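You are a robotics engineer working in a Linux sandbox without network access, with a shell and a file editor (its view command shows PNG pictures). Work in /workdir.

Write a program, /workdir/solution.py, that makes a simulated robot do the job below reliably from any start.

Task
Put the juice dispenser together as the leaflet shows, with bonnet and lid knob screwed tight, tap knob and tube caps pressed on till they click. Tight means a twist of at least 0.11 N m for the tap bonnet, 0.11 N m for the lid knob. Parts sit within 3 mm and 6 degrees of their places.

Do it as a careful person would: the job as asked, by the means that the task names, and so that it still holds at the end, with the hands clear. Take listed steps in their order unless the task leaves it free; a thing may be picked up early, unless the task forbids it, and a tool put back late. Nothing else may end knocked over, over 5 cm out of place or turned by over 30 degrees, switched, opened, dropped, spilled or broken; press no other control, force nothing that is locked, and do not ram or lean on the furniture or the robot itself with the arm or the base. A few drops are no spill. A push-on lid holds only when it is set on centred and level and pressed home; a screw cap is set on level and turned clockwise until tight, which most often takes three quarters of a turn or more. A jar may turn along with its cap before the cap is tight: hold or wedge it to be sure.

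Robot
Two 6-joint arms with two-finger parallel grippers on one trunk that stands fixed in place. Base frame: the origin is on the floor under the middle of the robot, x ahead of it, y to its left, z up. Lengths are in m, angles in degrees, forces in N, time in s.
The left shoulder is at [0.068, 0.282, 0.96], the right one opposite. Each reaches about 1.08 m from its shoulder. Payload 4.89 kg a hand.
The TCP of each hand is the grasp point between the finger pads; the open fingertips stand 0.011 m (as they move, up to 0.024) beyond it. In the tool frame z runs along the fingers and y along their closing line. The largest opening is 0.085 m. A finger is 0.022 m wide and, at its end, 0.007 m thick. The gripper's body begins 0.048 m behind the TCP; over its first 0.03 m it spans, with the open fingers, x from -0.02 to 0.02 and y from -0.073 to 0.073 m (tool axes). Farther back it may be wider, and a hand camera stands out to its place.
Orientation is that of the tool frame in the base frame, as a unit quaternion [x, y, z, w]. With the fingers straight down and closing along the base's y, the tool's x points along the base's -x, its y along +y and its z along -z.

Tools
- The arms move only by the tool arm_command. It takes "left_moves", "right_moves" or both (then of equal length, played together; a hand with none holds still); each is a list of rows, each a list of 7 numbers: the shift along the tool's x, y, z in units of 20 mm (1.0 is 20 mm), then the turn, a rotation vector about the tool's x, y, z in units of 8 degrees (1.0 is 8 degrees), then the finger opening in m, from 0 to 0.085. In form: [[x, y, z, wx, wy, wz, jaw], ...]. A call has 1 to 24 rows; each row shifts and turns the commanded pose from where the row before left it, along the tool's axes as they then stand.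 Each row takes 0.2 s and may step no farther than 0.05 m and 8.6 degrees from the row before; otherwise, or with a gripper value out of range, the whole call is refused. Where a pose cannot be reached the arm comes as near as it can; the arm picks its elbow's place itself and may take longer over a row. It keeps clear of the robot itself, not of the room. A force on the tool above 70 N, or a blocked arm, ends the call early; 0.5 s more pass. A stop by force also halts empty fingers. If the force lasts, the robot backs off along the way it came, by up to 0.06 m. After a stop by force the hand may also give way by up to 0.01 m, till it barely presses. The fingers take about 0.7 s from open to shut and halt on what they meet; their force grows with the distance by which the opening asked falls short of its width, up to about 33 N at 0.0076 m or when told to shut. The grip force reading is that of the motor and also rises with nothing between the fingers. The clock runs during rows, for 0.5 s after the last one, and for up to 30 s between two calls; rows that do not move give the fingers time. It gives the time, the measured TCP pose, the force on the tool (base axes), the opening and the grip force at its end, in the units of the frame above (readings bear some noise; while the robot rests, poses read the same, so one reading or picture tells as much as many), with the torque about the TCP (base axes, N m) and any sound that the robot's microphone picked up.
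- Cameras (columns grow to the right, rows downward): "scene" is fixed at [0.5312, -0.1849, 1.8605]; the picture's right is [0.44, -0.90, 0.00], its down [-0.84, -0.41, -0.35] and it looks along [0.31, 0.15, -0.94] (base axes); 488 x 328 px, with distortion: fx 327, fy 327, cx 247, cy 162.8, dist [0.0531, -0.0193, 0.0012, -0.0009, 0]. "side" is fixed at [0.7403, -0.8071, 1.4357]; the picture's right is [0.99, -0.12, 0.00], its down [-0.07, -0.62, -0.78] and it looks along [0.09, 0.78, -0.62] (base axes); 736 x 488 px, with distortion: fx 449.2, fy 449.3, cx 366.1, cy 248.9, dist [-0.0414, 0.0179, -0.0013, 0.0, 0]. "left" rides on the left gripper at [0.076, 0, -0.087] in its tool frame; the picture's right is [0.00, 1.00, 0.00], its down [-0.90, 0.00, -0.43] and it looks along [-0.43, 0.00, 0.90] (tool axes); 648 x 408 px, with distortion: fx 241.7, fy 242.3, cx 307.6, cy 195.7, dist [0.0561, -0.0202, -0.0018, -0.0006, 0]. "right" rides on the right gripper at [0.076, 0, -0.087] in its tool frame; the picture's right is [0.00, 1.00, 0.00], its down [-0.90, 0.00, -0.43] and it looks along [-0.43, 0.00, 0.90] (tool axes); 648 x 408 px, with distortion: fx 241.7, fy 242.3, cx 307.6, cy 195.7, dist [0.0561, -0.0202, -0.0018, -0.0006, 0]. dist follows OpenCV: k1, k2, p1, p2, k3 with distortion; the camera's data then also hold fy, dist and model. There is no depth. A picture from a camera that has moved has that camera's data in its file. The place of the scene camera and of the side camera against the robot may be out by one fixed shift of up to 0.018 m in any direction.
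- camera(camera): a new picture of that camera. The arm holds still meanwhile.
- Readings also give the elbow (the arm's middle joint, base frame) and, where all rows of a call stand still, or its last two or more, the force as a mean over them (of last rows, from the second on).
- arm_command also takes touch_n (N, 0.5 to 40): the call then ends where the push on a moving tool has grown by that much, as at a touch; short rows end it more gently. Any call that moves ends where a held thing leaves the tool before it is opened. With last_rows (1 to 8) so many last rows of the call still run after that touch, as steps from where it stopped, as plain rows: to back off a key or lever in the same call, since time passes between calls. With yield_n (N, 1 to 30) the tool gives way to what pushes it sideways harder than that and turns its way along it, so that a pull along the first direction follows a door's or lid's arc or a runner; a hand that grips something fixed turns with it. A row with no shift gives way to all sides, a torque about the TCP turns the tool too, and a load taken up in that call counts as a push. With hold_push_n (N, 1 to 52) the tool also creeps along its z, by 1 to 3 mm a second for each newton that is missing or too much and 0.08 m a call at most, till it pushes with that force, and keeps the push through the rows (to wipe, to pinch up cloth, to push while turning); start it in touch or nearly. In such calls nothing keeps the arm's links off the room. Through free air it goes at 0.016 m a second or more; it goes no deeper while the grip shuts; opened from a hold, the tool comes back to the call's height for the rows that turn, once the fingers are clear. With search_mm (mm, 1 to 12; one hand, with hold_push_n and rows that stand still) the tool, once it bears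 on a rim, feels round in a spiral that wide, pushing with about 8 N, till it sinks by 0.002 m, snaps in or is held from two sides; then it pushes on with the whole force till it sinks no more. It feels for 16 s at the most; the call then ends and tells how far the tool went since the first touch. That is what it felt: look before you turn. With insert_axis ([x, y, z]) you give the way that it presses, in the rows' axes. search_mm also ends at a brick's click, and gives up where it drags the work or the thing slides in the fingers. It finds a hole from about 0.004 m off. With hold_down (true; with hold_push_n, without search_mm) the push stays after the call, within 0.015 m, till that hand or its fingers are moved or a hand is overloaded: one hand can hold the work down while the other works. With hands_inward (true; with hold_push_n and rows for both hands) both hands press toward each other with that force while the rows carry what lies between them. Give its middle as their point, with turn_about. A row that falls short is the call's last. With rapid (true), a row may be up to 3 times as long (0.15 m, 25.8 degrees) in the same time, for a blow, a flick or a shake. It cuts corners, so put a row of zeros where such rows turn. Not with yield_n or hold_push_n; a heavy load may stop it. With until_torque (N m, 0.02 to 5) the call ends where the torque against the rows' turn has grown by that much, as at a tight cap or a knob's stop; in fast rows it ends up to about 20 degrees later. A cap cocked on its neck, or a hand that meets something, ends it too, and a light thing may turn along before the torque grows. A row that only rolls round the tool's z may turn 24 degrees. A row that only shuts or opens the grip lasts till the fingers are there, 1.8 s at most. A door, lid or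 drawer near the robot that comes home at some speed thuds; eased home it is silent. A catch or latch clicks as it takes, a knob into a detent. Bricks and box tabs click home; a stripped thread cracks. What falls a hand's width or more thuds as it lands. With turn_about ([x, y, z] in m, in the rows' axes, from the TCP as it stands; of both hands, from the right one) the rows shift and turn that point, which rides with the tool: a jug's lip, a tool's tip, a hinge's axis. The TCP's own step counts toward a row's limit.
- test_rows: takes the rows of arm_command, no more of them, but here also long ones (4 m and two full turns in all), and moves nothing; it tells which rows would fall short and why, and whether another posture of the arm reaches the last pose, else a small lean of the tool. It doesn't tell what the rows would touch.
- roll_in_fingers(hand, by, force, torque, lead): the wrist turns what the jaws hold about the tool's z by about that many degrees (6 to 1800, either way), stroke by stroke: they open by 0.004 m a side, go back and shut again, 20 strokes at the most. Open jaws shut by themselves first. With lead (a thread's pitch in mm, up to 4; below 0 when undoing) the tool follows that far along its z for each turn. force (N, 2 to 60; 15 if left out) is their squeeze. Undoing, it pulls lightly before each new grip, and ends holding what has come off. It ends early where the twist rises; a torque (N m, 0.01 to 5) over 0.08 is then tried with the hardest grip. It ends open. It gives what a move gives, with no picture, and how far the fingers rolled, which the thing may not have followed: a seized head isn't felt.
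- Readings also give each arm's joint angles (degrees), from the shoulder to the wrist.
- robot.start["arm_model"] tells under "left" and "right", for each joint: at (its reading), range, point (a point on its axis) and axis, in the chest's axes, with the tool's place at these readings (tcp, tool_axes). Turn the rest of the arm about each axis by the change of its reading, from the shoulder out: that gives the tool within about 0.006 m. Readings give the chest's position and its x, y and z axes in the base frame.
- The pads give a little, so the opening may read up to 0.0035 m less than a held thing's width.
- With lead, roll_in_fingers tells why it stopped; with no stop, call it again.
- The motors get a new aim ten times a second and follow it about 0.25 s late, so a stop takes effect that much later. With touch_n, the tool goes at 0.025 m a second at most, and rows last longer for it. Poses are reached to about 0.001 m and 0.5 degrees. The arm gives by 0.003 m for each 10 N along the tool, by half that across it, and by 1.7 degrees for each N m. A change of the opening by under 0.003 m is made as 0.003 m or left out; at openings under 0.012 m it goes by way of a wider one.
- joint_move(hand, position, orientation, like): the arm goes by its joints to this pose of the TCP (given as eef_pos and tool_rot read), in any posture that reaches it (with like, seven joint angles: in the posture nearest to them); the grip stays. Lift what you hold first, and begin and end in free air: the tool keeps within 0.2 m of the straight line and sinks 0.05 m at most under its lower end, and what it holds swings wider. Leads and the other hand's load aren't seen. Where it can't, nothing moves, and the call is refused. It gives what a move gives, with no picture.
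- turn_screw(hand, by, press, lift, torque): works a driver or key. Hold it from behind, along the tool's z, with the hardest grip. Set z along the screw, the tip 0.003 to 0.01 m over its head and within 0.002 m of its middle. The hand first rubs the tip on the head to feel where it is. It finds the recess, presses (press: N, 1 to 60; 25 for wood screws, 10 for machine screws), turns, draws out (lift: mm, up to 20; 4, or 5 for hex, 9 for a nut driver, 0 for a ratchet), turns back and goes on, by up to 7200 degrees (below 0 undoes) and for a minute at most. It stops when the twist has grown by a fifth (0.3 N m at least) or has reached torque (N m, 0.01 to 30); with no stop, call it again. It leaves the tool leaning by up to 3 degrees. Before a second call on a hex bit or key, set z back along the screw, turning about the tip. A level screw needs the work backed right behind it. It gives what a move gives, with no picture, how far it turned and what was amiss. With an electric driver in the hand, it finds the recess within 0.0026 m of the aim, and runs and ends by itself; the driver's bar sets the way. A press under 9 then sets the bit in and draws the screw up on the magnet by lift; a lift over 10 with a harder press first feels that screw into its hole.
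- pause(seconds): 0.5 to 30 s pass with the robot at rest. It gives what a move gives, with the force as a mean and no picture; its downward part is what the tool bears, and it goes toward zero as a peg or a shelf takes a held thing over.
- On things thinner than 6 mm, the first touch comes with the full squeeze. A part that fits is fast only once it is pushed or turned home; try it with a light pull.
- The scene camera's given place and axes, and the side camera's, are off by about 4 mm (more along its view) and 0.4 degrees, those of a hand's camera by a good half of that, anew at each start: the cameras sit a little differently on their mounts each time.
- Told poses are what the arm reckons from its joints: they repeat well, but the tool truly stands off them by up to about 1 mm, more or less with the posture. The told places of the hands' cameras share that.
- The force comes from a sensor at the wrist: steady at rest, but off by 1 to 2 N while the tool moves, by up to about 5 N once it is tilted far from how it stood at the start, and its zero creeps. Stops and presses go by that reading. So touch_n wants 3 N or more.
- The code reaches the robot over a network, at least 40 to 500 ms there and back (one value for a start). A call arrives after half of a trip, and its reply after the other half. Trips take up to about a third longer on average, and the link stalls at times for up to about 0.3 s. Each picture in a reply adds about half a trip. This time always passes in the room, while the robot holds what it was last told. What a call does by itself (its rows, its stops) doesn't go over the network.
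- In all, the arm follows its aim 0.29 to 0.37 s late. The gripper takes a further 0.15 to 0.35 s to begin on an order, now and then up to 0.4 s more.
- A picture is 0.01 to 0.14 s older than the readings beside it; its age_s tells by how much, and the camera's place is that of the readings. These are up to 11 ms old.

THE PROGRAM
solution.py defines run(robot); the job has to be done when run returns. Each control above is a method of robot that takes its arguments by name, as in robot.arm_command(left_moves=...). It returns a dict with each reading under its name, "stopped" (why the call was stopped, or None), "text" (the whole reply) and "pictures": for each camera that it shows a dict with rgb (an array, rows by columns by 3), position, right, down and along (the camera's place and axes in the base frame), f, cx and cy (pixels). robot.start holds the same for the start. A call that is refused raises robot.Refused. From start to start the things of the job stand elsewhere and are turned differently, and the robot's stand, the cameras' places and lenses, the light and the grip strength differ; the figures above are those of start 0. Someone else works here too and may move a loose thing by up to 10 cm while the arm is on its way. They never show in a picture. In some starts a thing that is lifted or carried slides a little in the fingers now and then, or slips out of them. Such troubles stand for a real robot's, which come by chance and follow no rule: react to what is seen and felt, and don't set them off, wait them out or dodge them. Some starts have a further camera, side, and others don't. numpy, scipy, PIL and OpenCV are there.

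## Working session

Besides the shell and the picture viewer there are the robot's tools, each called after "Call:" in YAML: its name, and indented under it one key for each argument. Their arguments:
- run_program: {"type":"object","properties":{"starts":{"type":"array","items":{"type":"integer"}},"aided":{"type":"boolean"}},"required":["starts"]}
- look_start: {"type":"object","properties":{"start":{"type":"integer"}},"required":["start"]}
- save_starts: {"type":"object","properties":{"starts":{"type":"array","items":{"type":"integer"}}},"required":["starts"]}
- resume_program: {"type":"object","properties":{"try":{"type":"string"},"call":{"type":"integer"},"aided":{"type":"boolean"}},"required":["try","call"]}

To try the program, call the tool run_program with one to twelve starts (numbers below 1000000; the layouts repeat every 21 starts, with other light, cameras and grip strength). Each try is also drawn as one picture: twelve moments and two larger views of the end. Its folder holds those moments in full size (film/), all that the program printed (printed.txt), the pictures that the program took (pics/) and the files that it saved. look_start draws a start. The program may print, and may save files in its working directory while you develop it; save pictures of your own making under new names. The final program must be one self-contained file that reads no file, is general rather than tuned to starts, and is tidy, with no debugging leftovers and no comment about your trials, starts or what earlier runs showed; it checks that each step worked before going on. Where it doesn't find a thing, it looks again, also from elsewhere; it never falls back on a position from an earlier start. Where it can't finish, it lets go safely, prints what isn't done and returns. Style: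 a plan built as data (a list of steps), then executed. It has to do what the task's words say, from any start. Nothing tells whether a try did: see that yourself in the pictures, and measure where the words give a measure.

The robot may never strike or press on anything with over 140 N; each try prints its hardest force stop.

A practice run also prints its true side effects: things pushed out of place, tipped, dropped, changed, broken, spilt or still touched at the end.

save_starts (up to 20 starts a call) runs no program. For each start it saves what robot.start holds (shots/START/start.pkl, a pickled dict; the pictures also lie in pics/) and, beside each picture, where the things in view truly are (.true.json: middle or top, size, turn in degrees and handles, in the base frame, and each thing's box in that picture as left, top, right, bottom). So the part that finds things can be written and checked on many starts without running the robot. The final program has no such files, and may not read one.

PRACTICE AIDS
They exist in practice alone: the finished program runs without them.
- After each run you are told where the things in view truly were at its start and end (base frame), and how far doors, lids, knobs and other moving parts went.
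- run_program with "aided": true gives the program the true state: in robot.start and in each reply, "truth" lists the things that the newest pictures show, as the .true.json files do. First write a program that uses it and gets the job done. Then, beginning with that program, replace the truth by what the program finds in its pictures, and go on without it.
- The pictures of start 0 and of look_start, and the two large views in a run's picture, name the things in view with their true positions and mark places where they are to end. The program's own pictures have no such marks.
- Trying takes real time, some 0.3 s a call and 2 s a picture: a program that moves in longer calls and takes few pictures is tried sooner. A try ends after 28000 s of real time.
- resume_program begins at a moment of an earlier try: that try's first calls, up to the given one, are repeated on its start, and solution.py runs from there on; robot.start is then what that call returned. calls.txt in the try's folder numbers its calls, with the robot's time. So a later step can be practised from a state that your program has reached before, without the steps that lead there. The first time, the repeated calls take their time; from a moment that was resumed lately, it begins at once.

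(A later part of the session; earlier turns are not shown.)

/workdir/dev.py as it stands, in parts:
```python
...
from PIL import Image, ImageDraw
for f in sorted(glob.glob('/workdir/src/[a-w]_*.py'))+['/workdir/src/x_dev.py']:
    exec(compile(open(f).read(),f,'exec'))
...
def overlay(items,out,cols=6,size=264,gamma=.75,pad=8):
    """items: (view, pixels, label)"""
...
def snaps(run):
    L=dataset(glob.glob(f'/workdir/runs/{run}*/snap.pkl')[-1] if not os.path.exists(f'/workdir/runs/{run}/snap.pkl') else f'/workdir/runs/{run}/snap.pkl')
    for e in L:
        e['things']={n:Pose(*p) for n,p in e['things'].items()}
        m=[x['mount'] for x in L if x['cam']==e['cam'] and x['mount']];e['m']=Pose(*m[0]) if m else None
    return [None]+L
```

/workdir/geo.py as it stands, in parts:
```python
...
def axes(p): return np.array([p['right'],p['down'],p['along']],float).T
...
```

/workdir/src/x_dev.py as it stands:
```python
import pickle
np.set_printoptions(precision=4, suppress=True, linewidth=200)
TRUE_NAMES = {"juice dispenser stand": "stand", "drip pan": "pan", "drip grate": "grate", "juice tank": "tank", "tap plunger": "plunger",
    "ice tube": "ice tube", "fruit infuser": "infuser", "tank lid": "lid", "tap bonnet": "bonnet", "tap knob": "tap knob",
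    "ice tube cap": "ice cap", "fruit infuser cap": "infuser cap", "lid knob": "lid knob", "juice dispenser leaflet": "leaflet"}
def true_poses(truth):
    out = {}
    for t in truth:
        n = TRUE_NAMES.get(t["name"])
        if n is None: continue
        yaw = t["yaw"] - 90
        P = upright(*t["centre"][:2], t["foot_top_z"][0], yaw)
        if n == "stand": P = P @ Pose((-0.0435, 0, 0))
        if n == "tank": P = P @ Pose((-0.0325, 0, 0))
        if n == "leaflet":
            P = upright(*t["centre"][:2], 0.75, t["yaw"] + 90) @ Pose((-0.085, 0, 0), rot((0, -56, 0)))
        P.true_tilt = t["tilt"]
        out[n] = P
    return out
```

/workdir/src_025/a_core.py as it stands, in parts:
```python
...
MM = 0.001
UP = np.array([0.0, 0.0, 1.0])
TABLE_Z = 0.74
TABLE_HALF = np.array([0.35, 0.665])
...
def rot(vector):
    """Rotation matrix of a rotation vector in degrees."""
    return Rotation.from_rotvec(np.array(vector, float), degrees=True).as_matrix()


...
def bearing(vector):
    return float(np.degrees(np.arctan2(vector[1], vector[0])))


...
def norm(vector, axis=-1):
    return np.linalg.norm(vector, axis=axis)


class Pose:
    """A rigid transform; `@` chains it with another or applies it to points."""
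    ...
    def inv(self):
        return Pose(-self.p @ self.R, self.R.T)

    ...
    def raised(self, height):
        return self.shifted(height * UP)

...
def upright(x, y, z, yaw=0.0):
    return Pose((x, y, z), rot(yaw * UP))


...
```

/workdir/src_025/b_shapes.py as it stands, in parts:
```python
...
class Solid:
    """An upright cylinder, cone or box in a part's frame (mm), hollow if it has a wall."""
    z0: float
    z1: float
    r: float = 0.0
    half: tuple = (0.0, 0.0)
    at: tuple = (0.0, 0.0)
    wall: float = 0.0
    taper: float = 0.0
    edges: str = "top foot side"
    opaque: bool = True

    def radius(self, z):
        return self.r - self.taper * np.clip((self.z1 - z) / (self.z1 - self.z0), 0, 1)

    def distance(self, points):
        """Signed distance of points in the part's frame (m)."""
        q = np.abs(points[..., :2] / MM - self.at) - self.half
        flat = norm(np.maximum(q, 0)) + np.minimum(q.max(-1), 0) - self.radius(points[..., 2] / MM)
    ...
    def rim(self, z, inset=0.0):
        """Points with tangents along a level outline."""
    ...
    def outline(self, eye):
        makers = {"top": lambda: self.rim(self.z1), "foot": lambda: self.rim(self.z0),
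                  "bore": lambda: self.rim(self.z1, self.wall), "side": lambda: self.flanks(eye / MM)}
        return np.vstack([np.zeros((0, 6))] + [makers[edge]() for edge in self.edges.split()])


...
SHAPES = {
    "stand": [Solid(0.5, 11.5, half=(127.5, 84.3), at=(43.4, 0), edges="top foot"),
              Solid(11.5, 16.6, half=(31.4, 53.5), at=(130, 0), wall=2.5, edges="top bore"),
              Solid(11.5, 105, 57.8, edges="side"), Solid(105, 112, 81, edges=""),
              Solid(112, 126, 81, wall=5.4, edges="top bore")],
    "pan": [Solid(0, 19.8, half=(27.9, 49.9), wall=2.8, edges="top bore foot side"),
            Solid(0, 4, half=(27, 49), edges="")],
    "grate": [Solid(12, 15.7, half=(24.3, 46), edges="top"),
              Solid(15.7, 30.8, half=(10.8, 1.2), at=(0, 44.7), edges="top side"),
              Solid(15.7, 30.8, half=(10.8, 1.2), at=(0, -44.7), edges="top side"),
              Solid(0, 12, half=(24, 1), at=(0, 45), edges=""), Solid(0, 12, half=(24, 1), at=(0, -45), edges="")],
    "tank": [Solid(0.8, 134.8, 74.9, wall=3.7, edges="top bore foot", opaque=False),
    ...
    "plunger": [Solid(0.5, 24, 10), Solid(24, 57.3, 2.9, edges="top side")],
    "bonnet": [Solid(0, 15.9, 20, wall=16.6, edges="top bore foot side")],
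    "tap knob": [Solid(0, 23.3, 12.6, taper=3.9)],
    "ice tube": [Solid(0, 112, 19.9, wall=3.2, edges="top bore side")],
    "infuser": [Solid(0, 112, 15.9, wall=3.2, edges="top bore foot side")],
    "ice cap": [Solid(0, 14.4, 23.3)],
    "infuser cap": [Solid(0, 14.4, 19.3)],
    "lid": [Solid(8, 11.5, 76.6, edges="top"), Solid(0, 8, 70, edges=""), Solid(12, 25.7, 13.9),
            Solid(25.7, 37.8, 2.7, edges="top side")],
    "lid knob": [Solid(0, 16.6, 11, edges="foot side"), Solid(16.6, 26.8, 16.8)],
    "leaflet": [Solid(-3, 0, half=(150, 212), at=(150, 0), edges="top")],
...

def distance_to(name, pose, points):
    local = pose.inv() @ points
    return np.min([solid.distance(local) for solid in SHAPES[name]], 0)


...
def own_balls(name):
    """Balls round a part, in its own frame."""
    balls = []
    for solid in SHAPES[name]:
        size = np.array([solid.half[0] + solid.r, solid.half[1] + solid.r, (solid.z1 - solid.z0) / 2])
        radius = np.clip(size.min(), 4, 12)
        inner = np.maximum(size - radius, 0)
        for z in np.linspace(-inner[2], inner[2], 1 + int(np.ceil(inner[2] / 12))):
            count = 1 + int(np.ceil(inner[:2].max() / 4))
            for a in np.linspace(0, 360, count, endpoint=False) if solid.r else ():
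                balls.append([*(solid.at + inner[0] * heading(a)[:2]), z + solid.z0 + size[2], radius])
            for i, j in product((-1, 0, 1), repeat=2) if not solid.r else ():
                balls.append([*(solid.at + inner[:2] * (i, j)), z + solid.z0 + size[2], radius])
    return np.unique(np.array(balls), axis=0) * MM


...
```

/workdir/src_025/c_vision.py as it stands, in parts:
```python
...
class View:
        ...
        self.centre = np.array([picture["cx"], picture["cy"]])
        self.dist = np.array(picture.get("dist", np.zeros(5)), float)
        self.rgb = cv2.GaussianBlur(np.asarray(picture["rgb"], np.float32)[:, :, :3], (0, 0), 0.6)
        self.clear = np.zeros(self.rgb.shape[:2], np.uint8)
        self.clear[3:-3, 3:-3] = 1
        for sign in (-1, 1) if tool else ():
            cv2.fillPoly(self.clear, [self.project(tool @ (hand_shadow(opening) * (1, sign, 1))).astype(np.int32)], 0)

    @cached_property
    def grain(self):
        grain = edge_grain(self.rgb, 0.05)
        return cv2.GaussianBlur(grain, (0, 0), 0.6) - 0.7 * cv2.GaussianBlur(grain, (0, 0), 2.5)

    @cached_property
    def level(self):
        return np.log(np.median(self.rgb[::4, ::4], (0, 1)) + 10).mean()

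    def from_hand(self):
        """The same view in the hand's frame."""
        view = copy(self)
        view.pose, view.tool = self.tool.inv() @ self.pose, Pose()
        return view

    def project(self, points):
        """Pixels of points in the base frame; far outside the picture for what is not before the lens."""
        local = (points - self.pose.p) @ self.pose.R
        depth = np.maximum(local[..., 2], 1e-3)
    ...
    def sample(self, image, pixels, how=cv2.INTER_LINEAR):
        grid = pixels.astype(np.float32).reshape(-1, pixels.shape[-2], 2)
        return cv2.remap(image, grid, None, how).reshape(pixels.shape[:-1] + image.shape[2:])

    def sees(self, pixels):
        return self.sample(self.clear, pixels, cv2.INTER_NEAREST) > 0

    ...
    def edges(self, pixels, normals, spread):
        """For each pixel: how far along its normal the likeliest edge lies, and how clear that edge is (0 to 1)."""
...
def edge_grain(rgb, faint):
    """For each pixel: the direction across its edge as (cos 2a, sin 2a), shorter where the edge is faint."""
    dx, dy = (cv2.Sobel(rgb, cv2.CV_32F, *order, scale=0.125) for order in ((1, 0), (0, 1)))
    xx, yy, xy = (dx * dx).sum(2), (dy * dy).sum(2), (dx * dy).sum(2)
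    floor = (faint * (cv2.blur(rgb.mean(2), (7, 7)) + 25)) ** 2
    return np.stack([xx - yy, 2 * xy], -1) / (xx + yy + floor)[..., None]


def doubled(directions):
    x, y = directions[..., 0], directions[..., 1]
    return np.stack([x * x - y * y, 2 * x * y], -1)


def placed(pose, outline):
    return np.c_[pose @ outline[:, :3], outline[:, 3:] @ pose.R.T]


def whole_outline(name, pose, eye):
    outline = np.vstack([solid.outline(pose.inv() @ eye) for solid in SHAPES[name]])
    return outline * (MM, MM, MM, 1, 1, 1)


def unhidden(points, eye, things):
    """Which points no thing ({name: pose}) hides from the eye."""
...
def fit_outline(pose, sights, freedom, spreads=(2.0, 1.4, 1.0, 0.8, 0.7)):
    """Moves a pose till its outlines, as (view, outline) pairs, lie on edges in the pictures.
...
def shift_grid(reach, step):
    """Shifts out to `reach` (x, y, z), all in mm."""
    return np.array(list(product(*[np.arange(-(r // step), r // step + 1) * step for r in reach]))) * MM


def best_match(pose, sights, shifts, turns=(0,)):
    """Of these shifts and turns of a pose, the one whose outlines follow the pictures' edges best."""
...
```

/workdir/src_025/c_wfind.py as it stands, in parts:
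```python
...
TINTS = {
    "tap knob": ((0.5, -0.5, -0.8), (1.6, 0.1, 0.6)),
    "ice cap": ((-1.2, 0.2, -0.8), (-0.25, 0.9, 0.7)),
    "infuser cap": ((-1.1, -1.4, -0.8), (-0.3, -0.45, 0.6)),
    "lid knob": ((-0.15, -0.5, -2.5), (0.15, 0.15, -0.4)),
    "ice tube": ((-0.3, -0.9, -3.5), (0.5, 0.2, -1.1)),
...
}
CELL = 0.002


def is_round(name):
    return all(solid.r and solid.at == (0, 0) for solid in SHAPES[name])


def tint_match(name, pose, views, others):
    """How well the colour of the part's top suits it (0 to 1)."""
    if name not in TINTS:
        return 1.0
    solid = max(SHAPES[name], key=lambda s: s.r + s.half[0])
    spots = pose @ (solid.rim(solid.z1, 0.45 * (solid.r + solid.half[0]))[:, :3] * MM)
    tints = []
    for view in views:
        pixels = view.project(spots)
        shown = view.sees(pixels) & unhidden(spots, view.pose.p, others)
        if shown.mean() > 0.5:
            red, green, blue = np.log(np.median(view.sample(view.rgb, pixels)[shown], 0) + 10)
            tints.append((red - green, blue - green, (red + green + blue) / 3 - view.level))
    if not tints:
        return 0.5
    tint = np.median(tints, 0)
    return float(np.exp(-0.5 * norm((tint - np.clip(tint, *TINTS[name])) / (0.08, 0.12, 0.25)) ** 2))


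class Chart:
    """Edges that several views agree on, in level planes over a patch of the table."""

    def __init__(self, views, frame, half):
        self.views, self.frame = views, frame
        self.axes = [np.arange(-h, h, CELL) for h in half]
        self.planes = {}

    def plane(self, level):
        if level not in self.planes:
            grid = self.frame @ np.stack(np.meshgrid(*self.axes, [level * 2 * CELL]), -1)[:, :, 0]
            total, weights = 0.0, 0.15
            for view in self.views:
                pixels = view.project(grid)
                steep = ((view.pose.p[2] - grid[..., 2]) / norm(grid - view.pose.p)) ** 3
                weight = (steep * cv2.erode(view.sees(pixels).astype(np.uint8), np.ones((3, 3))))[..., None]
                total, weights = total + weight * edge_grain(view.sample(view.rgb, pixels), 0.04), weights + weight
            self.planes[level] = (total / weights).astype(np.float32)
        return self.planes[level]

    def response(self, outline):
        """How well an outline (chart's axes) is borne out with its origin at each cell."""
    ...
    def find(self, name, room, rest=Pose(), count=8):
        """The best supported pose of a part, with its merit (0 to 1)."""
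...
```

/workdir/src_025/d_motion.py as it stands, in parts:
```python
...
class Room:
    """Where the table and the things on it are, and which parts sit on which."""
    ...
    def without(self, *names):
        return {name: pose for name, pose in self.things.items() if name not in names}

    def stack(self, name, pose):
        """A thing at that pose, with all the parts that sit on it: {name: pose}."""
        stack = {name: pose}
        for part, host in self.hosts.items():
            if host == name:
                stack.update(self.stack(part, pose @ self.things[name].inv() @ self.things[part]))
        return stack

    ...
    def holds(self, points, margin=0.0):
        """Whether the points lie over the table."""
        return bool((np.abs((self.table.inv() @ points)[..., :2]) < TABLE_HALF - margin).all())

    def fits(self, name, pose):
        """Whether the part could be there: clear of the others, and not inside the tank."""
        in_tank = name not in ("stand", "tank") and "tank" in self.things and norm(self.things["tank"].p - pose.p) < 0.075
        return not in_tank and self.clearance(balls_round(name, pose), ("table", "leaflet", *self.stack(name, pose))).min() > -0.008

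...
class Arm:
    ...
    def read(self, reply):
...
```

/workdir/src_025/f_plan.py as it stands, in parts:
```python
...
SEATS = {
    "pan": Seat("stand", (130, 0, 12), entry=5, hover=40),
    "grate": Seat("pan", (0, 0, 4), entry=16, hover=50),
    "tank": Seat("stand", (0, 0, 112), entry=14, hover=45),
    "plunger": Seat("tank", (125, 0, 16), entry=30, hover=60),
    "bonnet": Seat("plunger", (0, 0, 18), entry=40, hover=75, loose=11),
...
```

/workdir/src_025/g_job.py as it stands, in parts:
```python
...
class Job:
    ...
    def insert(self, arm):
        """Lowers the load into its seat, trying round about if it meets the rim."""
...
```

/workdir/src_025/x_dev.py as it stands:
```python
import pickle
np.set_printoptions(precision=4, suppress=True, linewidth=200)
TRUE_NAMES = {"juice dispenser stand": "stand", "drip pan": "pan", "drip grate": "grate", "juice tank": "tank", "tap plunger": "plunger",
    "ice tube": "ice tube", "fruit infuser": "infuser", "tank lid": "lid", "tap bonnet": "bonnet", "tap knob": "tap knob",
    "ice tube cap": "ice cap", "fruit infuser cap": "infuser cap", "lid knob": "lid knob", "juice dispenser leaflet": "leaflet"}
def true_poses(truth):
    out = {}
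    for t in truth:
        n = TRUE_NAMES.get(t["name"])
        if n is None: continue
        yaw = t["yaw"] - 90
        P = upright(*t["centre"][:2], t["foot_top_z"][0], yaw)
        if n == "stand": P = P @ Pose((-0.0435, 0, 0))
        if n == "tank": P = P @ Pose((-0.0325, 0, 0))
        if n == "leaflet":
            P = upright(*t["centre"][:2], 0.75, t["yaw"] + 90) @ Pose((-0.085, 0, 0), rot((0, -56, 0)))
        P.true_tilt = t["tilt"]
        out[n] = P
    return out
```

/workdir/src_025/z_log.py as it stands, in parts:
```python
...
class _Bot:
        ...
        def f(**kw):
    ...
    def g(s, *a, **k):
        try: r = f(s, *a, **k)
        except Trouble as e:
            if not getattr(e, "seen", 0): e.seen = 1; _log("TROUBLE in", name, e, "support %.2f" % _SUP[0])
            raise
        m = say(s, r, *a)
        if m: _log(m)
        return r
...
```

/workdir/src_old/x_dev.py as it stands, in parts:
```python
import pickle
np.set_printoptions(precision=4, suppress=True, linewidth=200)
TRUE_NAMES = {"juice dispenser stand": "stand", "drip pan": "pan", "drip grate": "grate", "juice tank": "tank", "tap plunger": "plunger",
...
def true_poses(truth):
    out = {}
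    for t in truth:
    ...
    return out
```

```bash
cd /workdir && cat > ed.py <<'E'
def _p(f): return '/workdir/src/'+f+('' if f.endswith('.py') else '.py')
def sub(f,*pairs):
    s=open(_p(f)).read()
    for a,b in zip(pairs[::2],pairs[1::2]):
        if a not in s: print('!!! NOT FOUND',f,a[:80]); continue
        s=s.replace(a,b)
    open(_p(f),'w').write(s)
def cut(f,a,b,new):
    s=open(_p(f)).read()
    if a not in s or b and b not in s[s.index(a)+1:]:
        print('!!! CUT NOT FOUND',f,a[:60],b and b[:60]); open('/tmp/lost.txt','a').write(new); return
    i=s.index(a);j=s.index(b,i+1) if b else len(s);open(_p(f),'w').write(s[:i]+new+s[j:])
E
python3 - <<'E'
from ed import *
sub('b_shapes','''(mm), hollow if it has a wall."""''','''(mm): hollow if it has a wall, open below if a mouth."""''',
 '''    taper: float = 0.0
''','''    taper: float = 0.0
    mouth: float = 0.0
''',
 '''        return np.vstack([np.zeros((0, 6))] + [makers''',
 '''        mouth = self.rim(self.z0, self.r - self.mouth) if self.mouth else np.zeros((0, 6))
        return np.vstack([mouth] + [makers''',
 '''half=(24, 1), at=(0, 45), edges=""), Solid(0, 12, half=(24, 1), at=(0, -45), edges="")],''',
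 '''half=(24, 1.2), at=(0, 44.7), edges="foot"),
              Solid(0, 12, half=(24, 1.2), at=(0, -44.7), edges="foot")],''',
 'wall=16.6, edges','wall=16.6, mouth=15.2, edges',
 '[Solid(0, 23.3, 12.6, taper=3.9)],','''[Solid(0, 10.5, 8.7, mouth=3.3, edges="foot side"), Solid(10.5, 17, 12.5, taper=3.8, edges="side"),
                 Solid(17, 23.8, 12.4, edges="top side"), Solid(23.8, 26, 9, edges="")],''',
 'wall=3.2, edges="top bore side")','wall=3.2, edges="top bore foot side")',
 'Solid(0, 14.4, 23.3)','Solid(0, 14.4, 23.3, mouth=20.3)','Solid(0, 14.4, 19.3)','Solid(0, 14.4, 19.3, mouth=16.3)',
 'Solid(0, 16.6, 11, edges','Solid(0, 16.6, 11, mouth=3.3, edges',
 '''

def distance_to(''','''# The other ways in which a part can lie on the table, as turns from upright.
ON_SIDE, ON_END, ON_HEAD = (0, 90, 0), (90, 0, 0), (0, 180, 0)
TUMBLES = {"pan": [ON_SIDE, ON_END, ON_HEAD], "plunger": [ON_SIDE], "lid": [], "stand": [], "tank": [],
           "tap knob": [(0, 78, 0), (0, 98, 0), ON_HEAD], "lid knob": [(0, 72, 0), (0, 96, 0), ON_HEAD]}


def is_round(name):
    return all(solid.r and solid.at == (0, 0) for solid in SHAPES[name])


@cache
def hull(name):
    """Points along all rims of a part."""
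    rims = [solid.rim(z)[:, :3] for solid in SHAPES[name] for z in (solid.z0, solid.z1)]
    corners = [(*solid.at + np.multiply(solid.half, signs), z) for solid in SHAPES[name]
               for signs in product((-1, 1), repeat=2) for z in (solid.z0, solid.z1)]
    return np.unique(np.vstack([rim[::1 + len(rim) // 20] for rim in rims] + corners), axis=0) * MM


def middle(name):
    """The point halfway up a part's axis."""
    return hull(name)[:, 2].max() / 2 * UP


def heights(name, pose):
    """Of the part's lowest and highest point."""
    z = (pose @ hull(name))[:, 2]
    return z.min(), z.max()


def resting(name, R):
    """The pose of a part, turned by R, that lies on the level of the origin with its middle above it."""
    pose = Pose(-R @ middle(name), R)
    return pose.raised(-heights(name, pose)[0]) if pose.tilt > 0.1 else Pose(R=R)


def rests(name):
    return [resting(name, rot(turn)) for turn in [(0, 0, 0), *TUMBLES.get(name, [ON_SIDE, ON_HEAD])]]


def distance_to(''',
 '''    balls = []
    for solid in SHAPES[name]:
        size''','''    balls = [[*point / MM, 0] for point in hull(name)]
    for solid in SHAPES[name]:
        size''')
sub('c_wfind','''def is_round(name):
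    return all(solid.r and solid.at == (0, 0) for solid in SHAPES[name])


''','')
E
```

```text
(no output)
```

```bash
cd /workdir && python3 - <<'E'
from ed import *
cut('c_wfind','def tint_match(',None,'''def tint_match(name, pose, views, others):
    """How well the part's colour suits it (0 to 1)."""
    if name not in TINTS or name == "ice tube" and pose.tilt > 30:
        return 1.0
    solid = max(SHAPES[name], key=lambda s: s.r + s.half[0])
    height = solid.z1 - (solid.z1 - solid.z0) * pose.tilt / 180
    spots = pose @ (solid.rim(height, 0.45 * (solid.r + solid.half[0]))[:, :3] * MM)
    tints = []
    for view in views:
        pixels = view.project(spots)
        shown = view.sees(pixels) & unhidden(spots, view.pose.p, others)
        if shown.mean() > 0.5:
            red, green, blue = np.log(np.median(view.sample(view.rgb, pixels)[shown], 0) + 10)
            tints.append((red - green, blue - green, (red + green + blue) / 3 - view.level))
    if not tints:
        return 0.5
    tint = np.median(tints, 0)
    leeway = (0.08, 0.12, 0.25 if pose.tilt < 3 else 0.6)
    return float(np.exp(-0.5 * norm((tint - np.clip(tint, *TINTS[name])) / leeway) ** 2))


def level_outline(name, pose):
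    """What shows from straight above of a part's more or less level edges."""
    eye = 0.6 * UP
    outline = placed(pose, whole_outline(name, pose, eye))
    return outline[(np.abs(outline[:, 5]) < 0.6) & unhidden(outline[:, :3], eye, {name: pose})]


def propped(name, rest, most):
    """A rest, and the same tilted by up to that angle as if propped on something."""
    half = np.abs((hull(name) - middle(name)) @ rest.R.T).max(0)
    about_y, about_x = (np.linspace(-most, most, 1 + 2 * round(np.radians(most) * h / 0.007)) for h in half[:2])
    about_y, about_x = about_y * (len(about_y) > 1), about_x * (len(about_x) > 1 and not is_round(name))
    turns = {(abs(x), abs(y) if rest.tilt % 180 < 1 else y, 0) for x in about_x for y in about_y}
    return [resting(name, rot(turn) @ rest.R) for turn in sorted(turns)]


def settled(name, pose):
    """The pose lying plainly on the table if it is near that. A round part's y axis is made level."""
    centre = pose @ middle(name)
    if is_round(name):
        R = rot(bearing(pose.R[:, 2]) * UP) @ rot((0, pose.tilt, 0))
        pose = Pose(centre - R @ middle(name), R)
    for rest, half_turn in product(rests(name), (0, 180)):
        turn = Pose(R=pose.R @ rot(half_turn * UP) @ rest.R.T)
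        plain = upright(*centre[:2], TABLE_Z, turn.yaw) @ rest
        if turn.tilt < 12 and heights(name, pose)[1] < heights(name, plain)[1] + 0.004:
            return plain
    return pose


@dataclass
class Find:
    """A pose of a part, how well the pictures bear it out (0 to 1), and how much speaks for it in all."""
    pose: Pose
    merit: float
    evidence: float


class Chart:
    """Edges that several views agree on, in level planes over a patch of the table."""

    def __init__(self, views, room, frame, half):
        self.views, self.room, self.frame = views, room, frame
        self.axes = [np.arange(-h, h, CELL) for h in half]
        self.shape = len(self.axes[1]), len(self.axes[0])
        self.planes = {}

    def plane(self, level):
        if level not in self.planes:
            grid = self.frame @ np.stack(np.meshgrid(*self.axes, [level * 2 * CELL]), -1)[:, :, 0]
            total, weights = 0.0, 0.15
            for view in self.views:
                pixels = view.project(grid)
                steep = np.maximum((view.pose.p[2] - grid[..., 2]) / norm(grid - view.pose.p), 0) ** 3
                weight = (steep * cv2.erode(view.sees(pixels).astype(np.uint8), np.ones((3, 3))))[..., None]
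                total, weights = total + weight * edge_grain(view.sample(view.rgb, pixels), 0.04), weights + weight
            self.planes[level] = [np.pad(np.float32(total / weights)[..., k], BORDER) for k in (0, 1)]
        return self.planes[level]

    def response(self, outline, corner=(0, 0), shape=None):
        """How well an outline (chart's axes) is borne out with its origin at each cell, or at those of a window."""
        height, width = shape or self.shape
        score = np.zeros((height, width), np.float32)
        cells = np.round(outline[:, :3] / CELL / (1, 1, 2)).astype(int) + (corner[1] + BORDER, corner[0] + BORDER, 0)
        for (column, row, level), weights in zip(cells, -doubled(outline[:, 3:]) / len(outline)):
            for plane, weight in zip(self.plane(level), weights):
                cv2.scaleAdd(plane[row:row + height, column:column + width], weight, score, score)
        return score

    def peaks(self, outlines):
        """The cells over the table where one of the outlines fits, the best first: (cell, place, which outline)."""
        best, which = np.full(self.shape, -1.0, np.float32), np.zeros(self.shape, int)
        for k, outline in enumerate(outlines):
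            score = self.response(outline)
            which[score > best] = k
            best = np.maximum(best, score)
        cells = np.argwhere(best == cv2.dilate(best, np.ones((9, 9))))
        for row, column in cells[np.argsort(-best[tuple(cells.T)])[:300]]:
            place = self.frame @ Pose((self.axes[0][column], self.axes[1][row], 0))
            if self.room.holds(place.p):
                yield (row, column), place, which[row, column]

    def candidates(self, name, ways):
        """Free poses of a part that lies in one of these ways, turned anyhow, the likeliest first."""
        options = []
        for way in ways:
            outline = level_outline(name, way)
            circles = np.abs((outline[:, :2] * outline[:, 3:5]).sum(1)) < 1e-6
            if circles.mean() > 0.2 and way.tilt % 180 < 1:
                options.append((way, outline[circles]))
                continue
            for yaw in np.linspace(0, 360, int(norm(outline[:, :2]).max() / MM * 1.3), endpoint=False):
                turn = upright(0, 0, 0, yaw)
                options.append((turn @ way, placed(turn, outline[::1 + len(outline) // 60])))
        for cell, place, k in self.peaks([outline for _, outline in options]):
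            pose = options[k][0]
            if name in ("stand", "tank"):
                pose = max((upright(0, 0, 0, yaw) for yaw in np.arange(0, 360, 1.5)),
                           key=lambda turn: self.response(placed(turn, outline[~circles]), cell, (1, 1)))
            if self.room.fits(name, place @ pose):
                yield place @ pose

    def nearest_views(self, pose):
        views = [view for view in self.views if view.sees(view.project(pose.p[None]))[0]]
        return sorted(views, key=lambda view: norm(view.pose.p - pose.p))[:4]

    def judge(self, name, pose, rise=0.0, tilt=0.0):
        """Fits a pose to the views nearest to it, letting it rise (mm) and tilt by about that much."""
        views = self.nearest_views(pose)
        sights = self.room.sights(name, pose, views)
        if not sights:
            return Find(pose, 0.0, 0.0)
        pose, support = fit_outline(pose, sights, (4, 4, rise, tilt, tilt, 4 * turnable(name, pose)))
        shown = max(len(outline) / len(whole_outline(name, pose, view.pose.p)) for view, outline in sights)
        merit = support * min(1.0, 2.5 * shown) * (0.3 + 0.7 * tint_match(name, pose, views, self.room.without(name)))
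        return Find(pose, merit, (merit - 0.3) * sum(len(outline) for _, outline in sights))

    def standing(self, name):
        """The best find of a part that stands upright on the table."""
        poses = list(islice(self.candidates(name, [Pose()]), 8))
        if name in self.room.hosts.values():
            last = self.room.things[name]
            sights = self.room.sights(name, last, self.nearest_views(last))
            poses.append(best_match(last, sights, shift_grid((110, 110, 0), 2.5)))
        return max((self.judge(name, pose) for pose in poses), key=lambda find: find.merit)

    def lying(self, name, floors, tilt):
        """Finds of a part that lies anyhow on one of these floors, the best first."""
        finds = []
        for rest, floor in product(rests(name), floors):
            ways = [way.raised(floor) for way in propped(name, rest, tilt)]
            finds += [self.judge(name, pose, 3, 4) for pose in islice(self.candidates(name, ways), 4)]
        return sorted(finds, key=lambda find: -find.evidence)


''')
sub('c_wfind','CELL = 0.002\n','CELL, BORDER = 0.002, 100\n')
sub('b_shapes','''@cache
def hull(''','''def turnable(name, pose):
    """Whether turning the part about the vertical makes any difference."""
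    return not is_round(name) or 20 < pose.tilt < 160


@cache
def hull(''')
E
cat > t8.py <<'E'
from dev import *
import multiprocessing as mp
def terr(n,P,t):
    return 'd%s t%.0f/%d'%(((P@middle(n)-t['centre'])/MM).round().astype(int).tolist(),P.tilt,t['tilt'])
def one(s):
    L=snaps('026_start%d'%s)[1:];out=[];RAW={}
    S=[e for e in L if e['tag'].startswith('sweep') and e['cam']!='scene']
    for e in S: RAW.update({TRUE_NAMES.get(t['name']):t for t in e['truth']})
    T=true_poses(RAW.values());room=Room(Pose(*S[0]['table']))
    room.things={n:P for n,P in T.items() if P.true_tilt<2};room.things['leaflet']=S[0]['things']['leaflet']
    C=Chart([view(e,e['m']) for e in S],room,room.table,TABLE_HALF+.03)
    for n,t in RAW.items():
        if n in SEATS and t['tilt']>=2 and .7<t['centre'][2]<.8:
            t0=time.time();F=C.lying(n,(0,.012),14)
            ok=[k for k,f in enumerate(F) if norm(f.pose@middle(n)-t['centre'])<.02];bad=[f for k,f in enumerate(F) if k not in ok]
            f=F[ok[0]] if ok else None
            out.append('%d %s %.0fs '%(s,n,time.time()-t0)+('rank %d m%.2f e%.0f %s'%(ok[0],f.merit,f.evidence,terr(n,f.pose,t)) if ok else 'MISS %s'%t['tilt'])+' | false m%.2f e%.0f'%(bad[0].merit,bad[0].evidence))
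    return '\n'.join(out)
if __name__=='__main__':
  cv2.setNumThreads(1)
  with mp.Pool(2) as p:
    for o in p.imap(one,eval(sys.argv[1])): print(o,flush=True)
E
OMP_NUM_THREADS=1 python3 t8.py 85,86,87,89,90,84
```

```text
85 grate 25s rank 0 m0.67 e100 d[-2, 2, 5] t14/15 | false m0.55 e72
85 plunger 1s MISS 90 | false m0.61 e70
85 infuser 7s rank 0 m0.76 e85 d[1, 0, 0] t91/90 | false m0.40 e17
85 lid 7s rank 0 m0.73 e201 d[0, 1, -1] t9/9 | false m0.38 e34
85 bonnet 1s rank 0 m0.72 e111 d[2, 0, 0] t172/180 | false m0.56 e66
85 tap knob 1s rank 1 m0.52 e37 d[-4, -1, 2] t176/98 | false m0.59 e44
85 ice cap 1s rank 0 m0.82 e139 d[2, 0, 0] t179/180 | false m0.22 e-13
85 infuser cap 1s rank 0 m0.85 e120 d[1, 0, -1] t179/180 | false m0.21 e-12
85 lid knob 2s rank 0 m0.85 e141 d[1, 0, 2] t179/180 | false m0.60 e68
86 grate 25s rank 0 m0.59 e84 d[3, 1, -1] t10/8 | false m0.56 e76
86 plunger 1s rank 0 m0.77 e99 d[0, 1, 1] t91/90 | false m0.46 e25
86 ice tube 8s rank 0 m0.75 e71 d[0, 1, 1] t90/90 | false m0.44 e24
86 infuser 4s MISS 88 | false m0.57 e50
86 tap knob 1s rank 0 m0.69 e44 d[0, 1, 0] t96/99 | false m0.00 e0
87 grate 22s MISS 61 | false m0.66 e116
87 ice tube 8s rank 0 m0.59 e76 d[0, 1, 1] t90/90 | false m0.50 e43
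87 tap knob 1s MISS 78 | false m0.12 e-3
87 ice cap 1s rank 0 m0.78 e113 d[0, 1, 0] t91/91 | false m0.21 e-15
89 ice tube 16s MISS 90 | false m0.43 e24
89 infuser 5s MISS 90 | false m0.40 e16
89 bonnet 1s rank 0 m0.74 e93 d[-2, -1, 1] t174/180 | false m0.62 e80
89 lid knob 2s rank 0 m0.80 e122 d[-1, 0, 2] t179/180 | false m0.48 e46
90 pan 29s rank 0 m0.58 e120 d[3, 1, -9] t1/12 | false m0.53 e111
90 grate 14s rank 0 m0.71 e127 d[1, -1, 0] t2/180 | false m0.54 e63
90 plunger 1s MISS 90 | false m0.53 e51
90 ice tube 6s rank 0 m0.75 e104 d[1, -1, -1] t90/90 | false m0.60 e59
90 infuser 4s rank 0 m0.73 e85 d[0, -1, -1] t96/96 | false m0.64 e59
90 tap knob 1s rank 0 m0.81 e74 d[2, -1, 0] t78/78 | false m0.66 e57
90 lid knob 2s rank 0 m0.71 e104 d[1, 0, 2] t179/180 | false m0.56 e58
84 grate 24s rank 0 m0.81 e158 d[1, 0, -2] t8/8 | false m0.65 e83
```

```bash
cd /workdir && cat > /tmp/p.py <<'E'
import sys; sys.path.insert(0,'/workdir')
from dev import *
it=[]
for s,n in ((85,'plunger'),(86,'infuser'),(87,'grate'),(87,'tap knob'),(89,'ice tube'),(89,'infuser'),(90,'plunger'),(90,'pan')):
    L=snaps('026_start%d'%s)[1:];RAW={}
    S=[e for e in L if e['tag'].startswith('sweep') and e['cam']!='scene']
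    for e in S: RAW.update({TRUE_NAMES.get(t['name']):t for t in e['truth']})
    c=np.array(RAW[n]['centre']);V=[view(e,e['m']) for e in S];V=sorted([v for v in V if v.sees(v.project(c[None]))[0]],key=lambda v:norm(v.pose.p-c))
    print(s,n,(Pose(*S[0]['table']).inv()@c).round(2),[round(norm(v.pose.p-c),2) for v in V][:4])
    it.append([(v,v.project(c+.07*np.vstack([np.eye(3),-np.eye(3)])),'%d %s'%(s,n)) for v in (V+V)[:2]])
overlay([i[0] for i in it]+[i[1] for i in it],'v/a.png',cols=8,size=190,pad=4)
E
python3 /tmp/p.py | sed 's/np.float64//g'
```

```text
85 plunger [-0.01 -0.08  0.02] [(0.41), (0.42), (0.47), (0.5)]
86 infuser [ 0.13 -0.12  0.02] [(0.47), (0.49), (0.73)]
87 grate [ 0.05 -0.22  0.05] [(0.38), (0.39), (0.43), (0.44)]
87 tap knob [0.01 0.25 0.01] [(0.4), (0.43), (0.46), (0.54)]
89 ice tube [ 0.03 -0.02  0.02] [(0.44), (0.46), (0.53), (0.54)]
89 infuser [0.01 0.14 0.02] [(0.42), (0.43), (0.48), (0.51)]
90 plunger [ 0.14 -0.06  0.01] [(0.51), (0.58), (0.6), (0.7)]
90 pan [-0.07  0.12  0.02] [(0.39), (0.42), (0.44), (0.49)]
```

View /workdir/v/a.png

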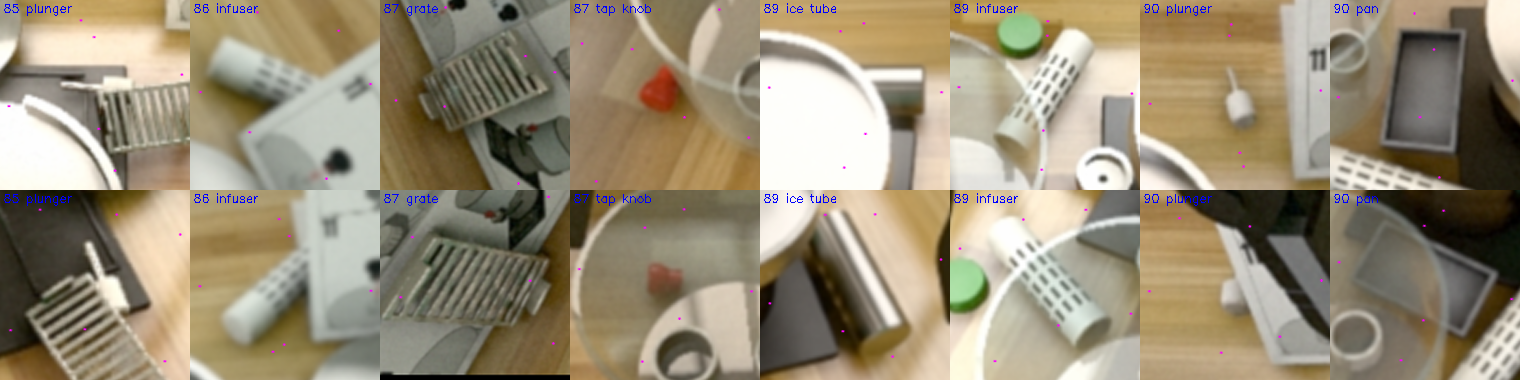

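```bash
cd /workdir && python3 - <<'E'
from ed import *
sub('c_wfind','''    def plane(self, level):''','''    @cached_property
    def covers(self):
        """For each view and pixel: how high the tallest known thing is that shows there."""
        covers = [np.zeros(view.clear.shape, np.float32) for view in self.views]
        bodies = [pose @ (np.vstack([solid.rim(solid.z0), solid.rim(solid.z1)])[:, :3] * MM)
                  for name, pose in self.room.things.items() for solid in SHAPES[name] if solid.opaque]
        for body, (view, cover) in product(sorted(bodies, key=lambda b: b[:, 2].max()), zip(self.views, covers)):
            cv2.fillConvexPoly(cover, cv2.convexHull(view.project(body).astype(np.int32)), body[:, 2].max())
        return [cv2.dilate(cover, np.ones((3, 3))) for cover in covers]

    def plane(self, level):''',
'''            for view in self.views:
                pixels = view.project(grid)
''','''            for view, cover in zip(self.views, self.covers):
                pixels = view.project(grid)
                shown = view.sees(pixels) & (view.sample(cover, pixels, cv2.INTER_NEAREST) < grid[..., 2] + 0.006)
''','cv2.erode(view.sees(pixels).astype(np.uint8)','cv2.erode(shown.astype(np.uint8)',
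'''            finds += [self.judge(name, pose, 3, 4) for pose in islice(self.candidates(name, ways), 4)]
        return sorted(finds, key=lambda find: -find.evidence)''',
'''            poses = (pose for pose in self.candidates(name, ways) if tint_match(name, pose, self.nearest_views(pose), {}) > 0.1)
            finds += [self.judge(name, pose, 2, 3) for pose in islice(poses, 4)]
        finds = [find for find in finds if heights(name, find.pose)[0] > TABLE_Z - 0.005]
        return sorted(finds, key=lambda find: -find.evidence)''')
sub('b_shapes','half=(24.3, 46), edges="top")','half=(24.3, 46), edges="top foot")')
E
cat >> t8.py <<'E'
E
sed -i "s|            out.append('%d %s %.0fs '|            f2=near(L,n,t,room,C.views)\n            out.append('%d %s %.0fs '|; s|(bad\[0\].merit,bad\[0\].evidence))|((bad[0].merit,bad[0].evidence) if bad else (0,0))+f2)|" t8.py
python3 - <<'E'
s=open('/workdir/t8.py').read()
s=s.replace("def one(s):","""def near(L,n,t,room,V):
    E=[e for e in L if e['tag']=='close the '+n]
    if not E: return ''
    t0=time.time();C=Chart([view(E[0],E[0]['m'])]+Chart(V,room,room.table,(.1,.1)).nearest_views(Pose(t['centre']))[:2],room,Pose((*t['centre'][:2],TABLE_Z)),(.12,.12))
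    F=C.lying(n,(0,.006,.012),24)
    if not F: return ' || none'
    f=F[0];o=[g for g in F if abs(g.pose.tilt-f.pose.tilt)>25 or g.pose.R[:,2]@f.pose.R[:,2]<0 or norm(g.pose.p-f.pose.p)>.02]
    return ' || %.0fs m%.2f e%.0f %s next %s'%(time.time()-t0,f.merit,f.evidence,terr(n,settled(n,f.pose),t),o and 'm%.2f e%.0f'%(o[0].merit,o[0].evidence))
def one(s):""")
open('/workdir/t8.py','w').write(s)
E
OMP_NUM_THREADS=1 python3 t8.py 85,86,87,89,90,84 | sed 's/rank /r/; s/false/F/'
```

```text
85 grate 29s r0 m0.65 e121 d[-2, 2, 5] t14/15 | F m0.59 e97 || 4s m0.73 e129 d[1, 1, 1] t9/15 next m0.69 e114
85 plunger 2s MISS 90 | F m0.60 e51 || 1s m0.61 e50 d[-31, -30, -2] t66/90 next m0.60 e48
85 infuser 9s r0 m0.76 e86 d[1, 0, 0] t90/90 | F m0.48 e41 || 1s m0.72 e54 d[0, 1, 4] t90/90 next m0.77 e47
85 lid 9s r0 m0.73 e201 d[0, 1, -1] t9/9 | F m0.39 e35 || 2s m0.75 e160 d[0, 1, 0] t9/9 next m0.22 e-28
85 bonnet 2s r0 m0.71 e108 d[2, 0, 0] t171/180 | F m0.71 e80 || 1s m0.69 e67 d[1, 0, 0] t180/180 next m0.55 e40
85 tap knob 3s r0 m0.50 e34 d[-3, -1, 1] t178/98 | F m0.36 e7
85 ice cap 4s r0 m0.83 e140 d[2, 0, 0] t179/180 | F m0.34 e6 || 1s m0.86 e109 d[1, 0, -1] t180/180 next m0.82 e65
85 infuser cap 4s r0 m0.85 e120 d[1, 0, -1] t179/180 | F m0.43 e22 || 1s m0.81 e84 d[0, 0, -1] t180/180 next m0.79 e51
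85 lid knob 4s r0 m0.85 e141 d[1, 0, 2] t179/180 | F m0.67 e58 || 1s m0.86 e108 d[1, 0, -1] t180/180 next m0.67 e48
86 grate 30s r0 m0.60 e116 d[0, 1, 1] t12/8 | F m0.55 e100 || 4s m0.53 e71 d[54, 0, 4] t15/8 next m0.59 e66
86 plunger 2s r0 m0.77 e99 d[0, 1, 0] t91/90 | F m0.47 e34 || 1s m0.75 e73 d[0, 0, 0] t90/90 next m0.46 e26
86 ice tube 10s r0 m0.75 e72 d[0, 1, 1] t90/90 | F m0.39 e18 || 1s m0.72 e45 d[-1, 1, 0] t90/90 next m0.46 e16
86 infuser 5s MISS 88 | F m0.57 e50 || 1s m0.56 e38 d[-2, 1, 1] t92/88 next m0.37 e13
86 tap knob 7s r0 m0.69 e44 d[0, 1, 0] t96/99 | F m0.00 e0 || 3s m0.68 e43 d[0, 0, 2] t101/99 next m0.48 e20
87 grate 25s MISS 61 | F m0.72 e163
87 ice tube 9s r0 m0.57 e68 d[0, 1, 1] t90/90 | F m0.49 e37 || 1s m0.59 e42 d[0, 1, 0] t90/90 next m0.43 e13
87 tap knob 3s r0 m0.53 e32 d[0, 0, 1] t77/78 | F m0.22 e-9
87 ice cap 4s r0 m0.78 e116 d[1, 1, 0] t91/91 | F m0.00 e0 || 1s m0.65 e52 d[0, 1, -1] t90/91 next m0.30 e1
89 ice tube 19s r0 m0.71 e59 d[-3, 0, 0] t90/90 | F m0.52 e29 || 1s m0.65 e39 d[-5, -1, 7] t93/90 next m0.57 e26
89 infuser 7s r0 m0.72 e57 d[-3, -1, -1] t90/90 | F m0.55 e30 || 2s m0.64 e63 d[-1, -2, 0] t90/90 next m0.47 e26
89 bonnet 1s r0 m0.72 e87 d[-2, -1, 1] t173/180 | F m0.61 e78
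89 lid knob 4s r0 m0.80 e123 d[-1, 0, 2] t179/180 | F m0.48 e32 || 1s m0.81 e96 d[-1, 0, 1] t180/180 next m0.42 e22
90 pan 33s r0 m0.58 e131 d[-19, 5, 0] t14/12 | F m0.53 e109 || 6s m0.62 e127 d[-2, 0, -1] t13/12 next m0.66 e90
90 grate 17s r0 m0.71 e157 d[0, 0, -2] t179/180 | F m0.66 e128 || 3s m0.67 e103 d[0, 1, -1] t180/180 next m0.66 e102
90 plunger 1s MISS 90 | F m0.51 e46
90 ice tube 7s r0 m0.75 e103 d[1, -1, -1] t90/90 | F m0.60 e58 || 1s m0.68 e60 d[1, 0, 0] t90/90 next m0.54 e34
90 infuser 5s r0 m0.73 e85 d[0, -1, -1] t96/96 | F m0.63 e58 || 1s m0.76 e73 d[0, -1, -3] t97/96 next m0.66 e47
90 tap knob 5s r0 m0.81 e74 d[2, -1, 0] t78/78 | F m0.09 e-15 || 2s m0.72 e42 d[2, -1, -1] t78/78 next m0.46 e19
90 lid knob 3s r0 m0.71 e104 d[1, 0, 2] t179/180 | F m0.49 e37 || 1s m0.70 e77 d[0, 0, 0] t180/180 next m0.44 e27
84 grate 28s r0 m0.82 e208 d[1, 0, -1] t8/8 | F m0.66 e114 || 4s m0.82 e162 d[1, 0, -1] t8/8 next m0.60 e77
```

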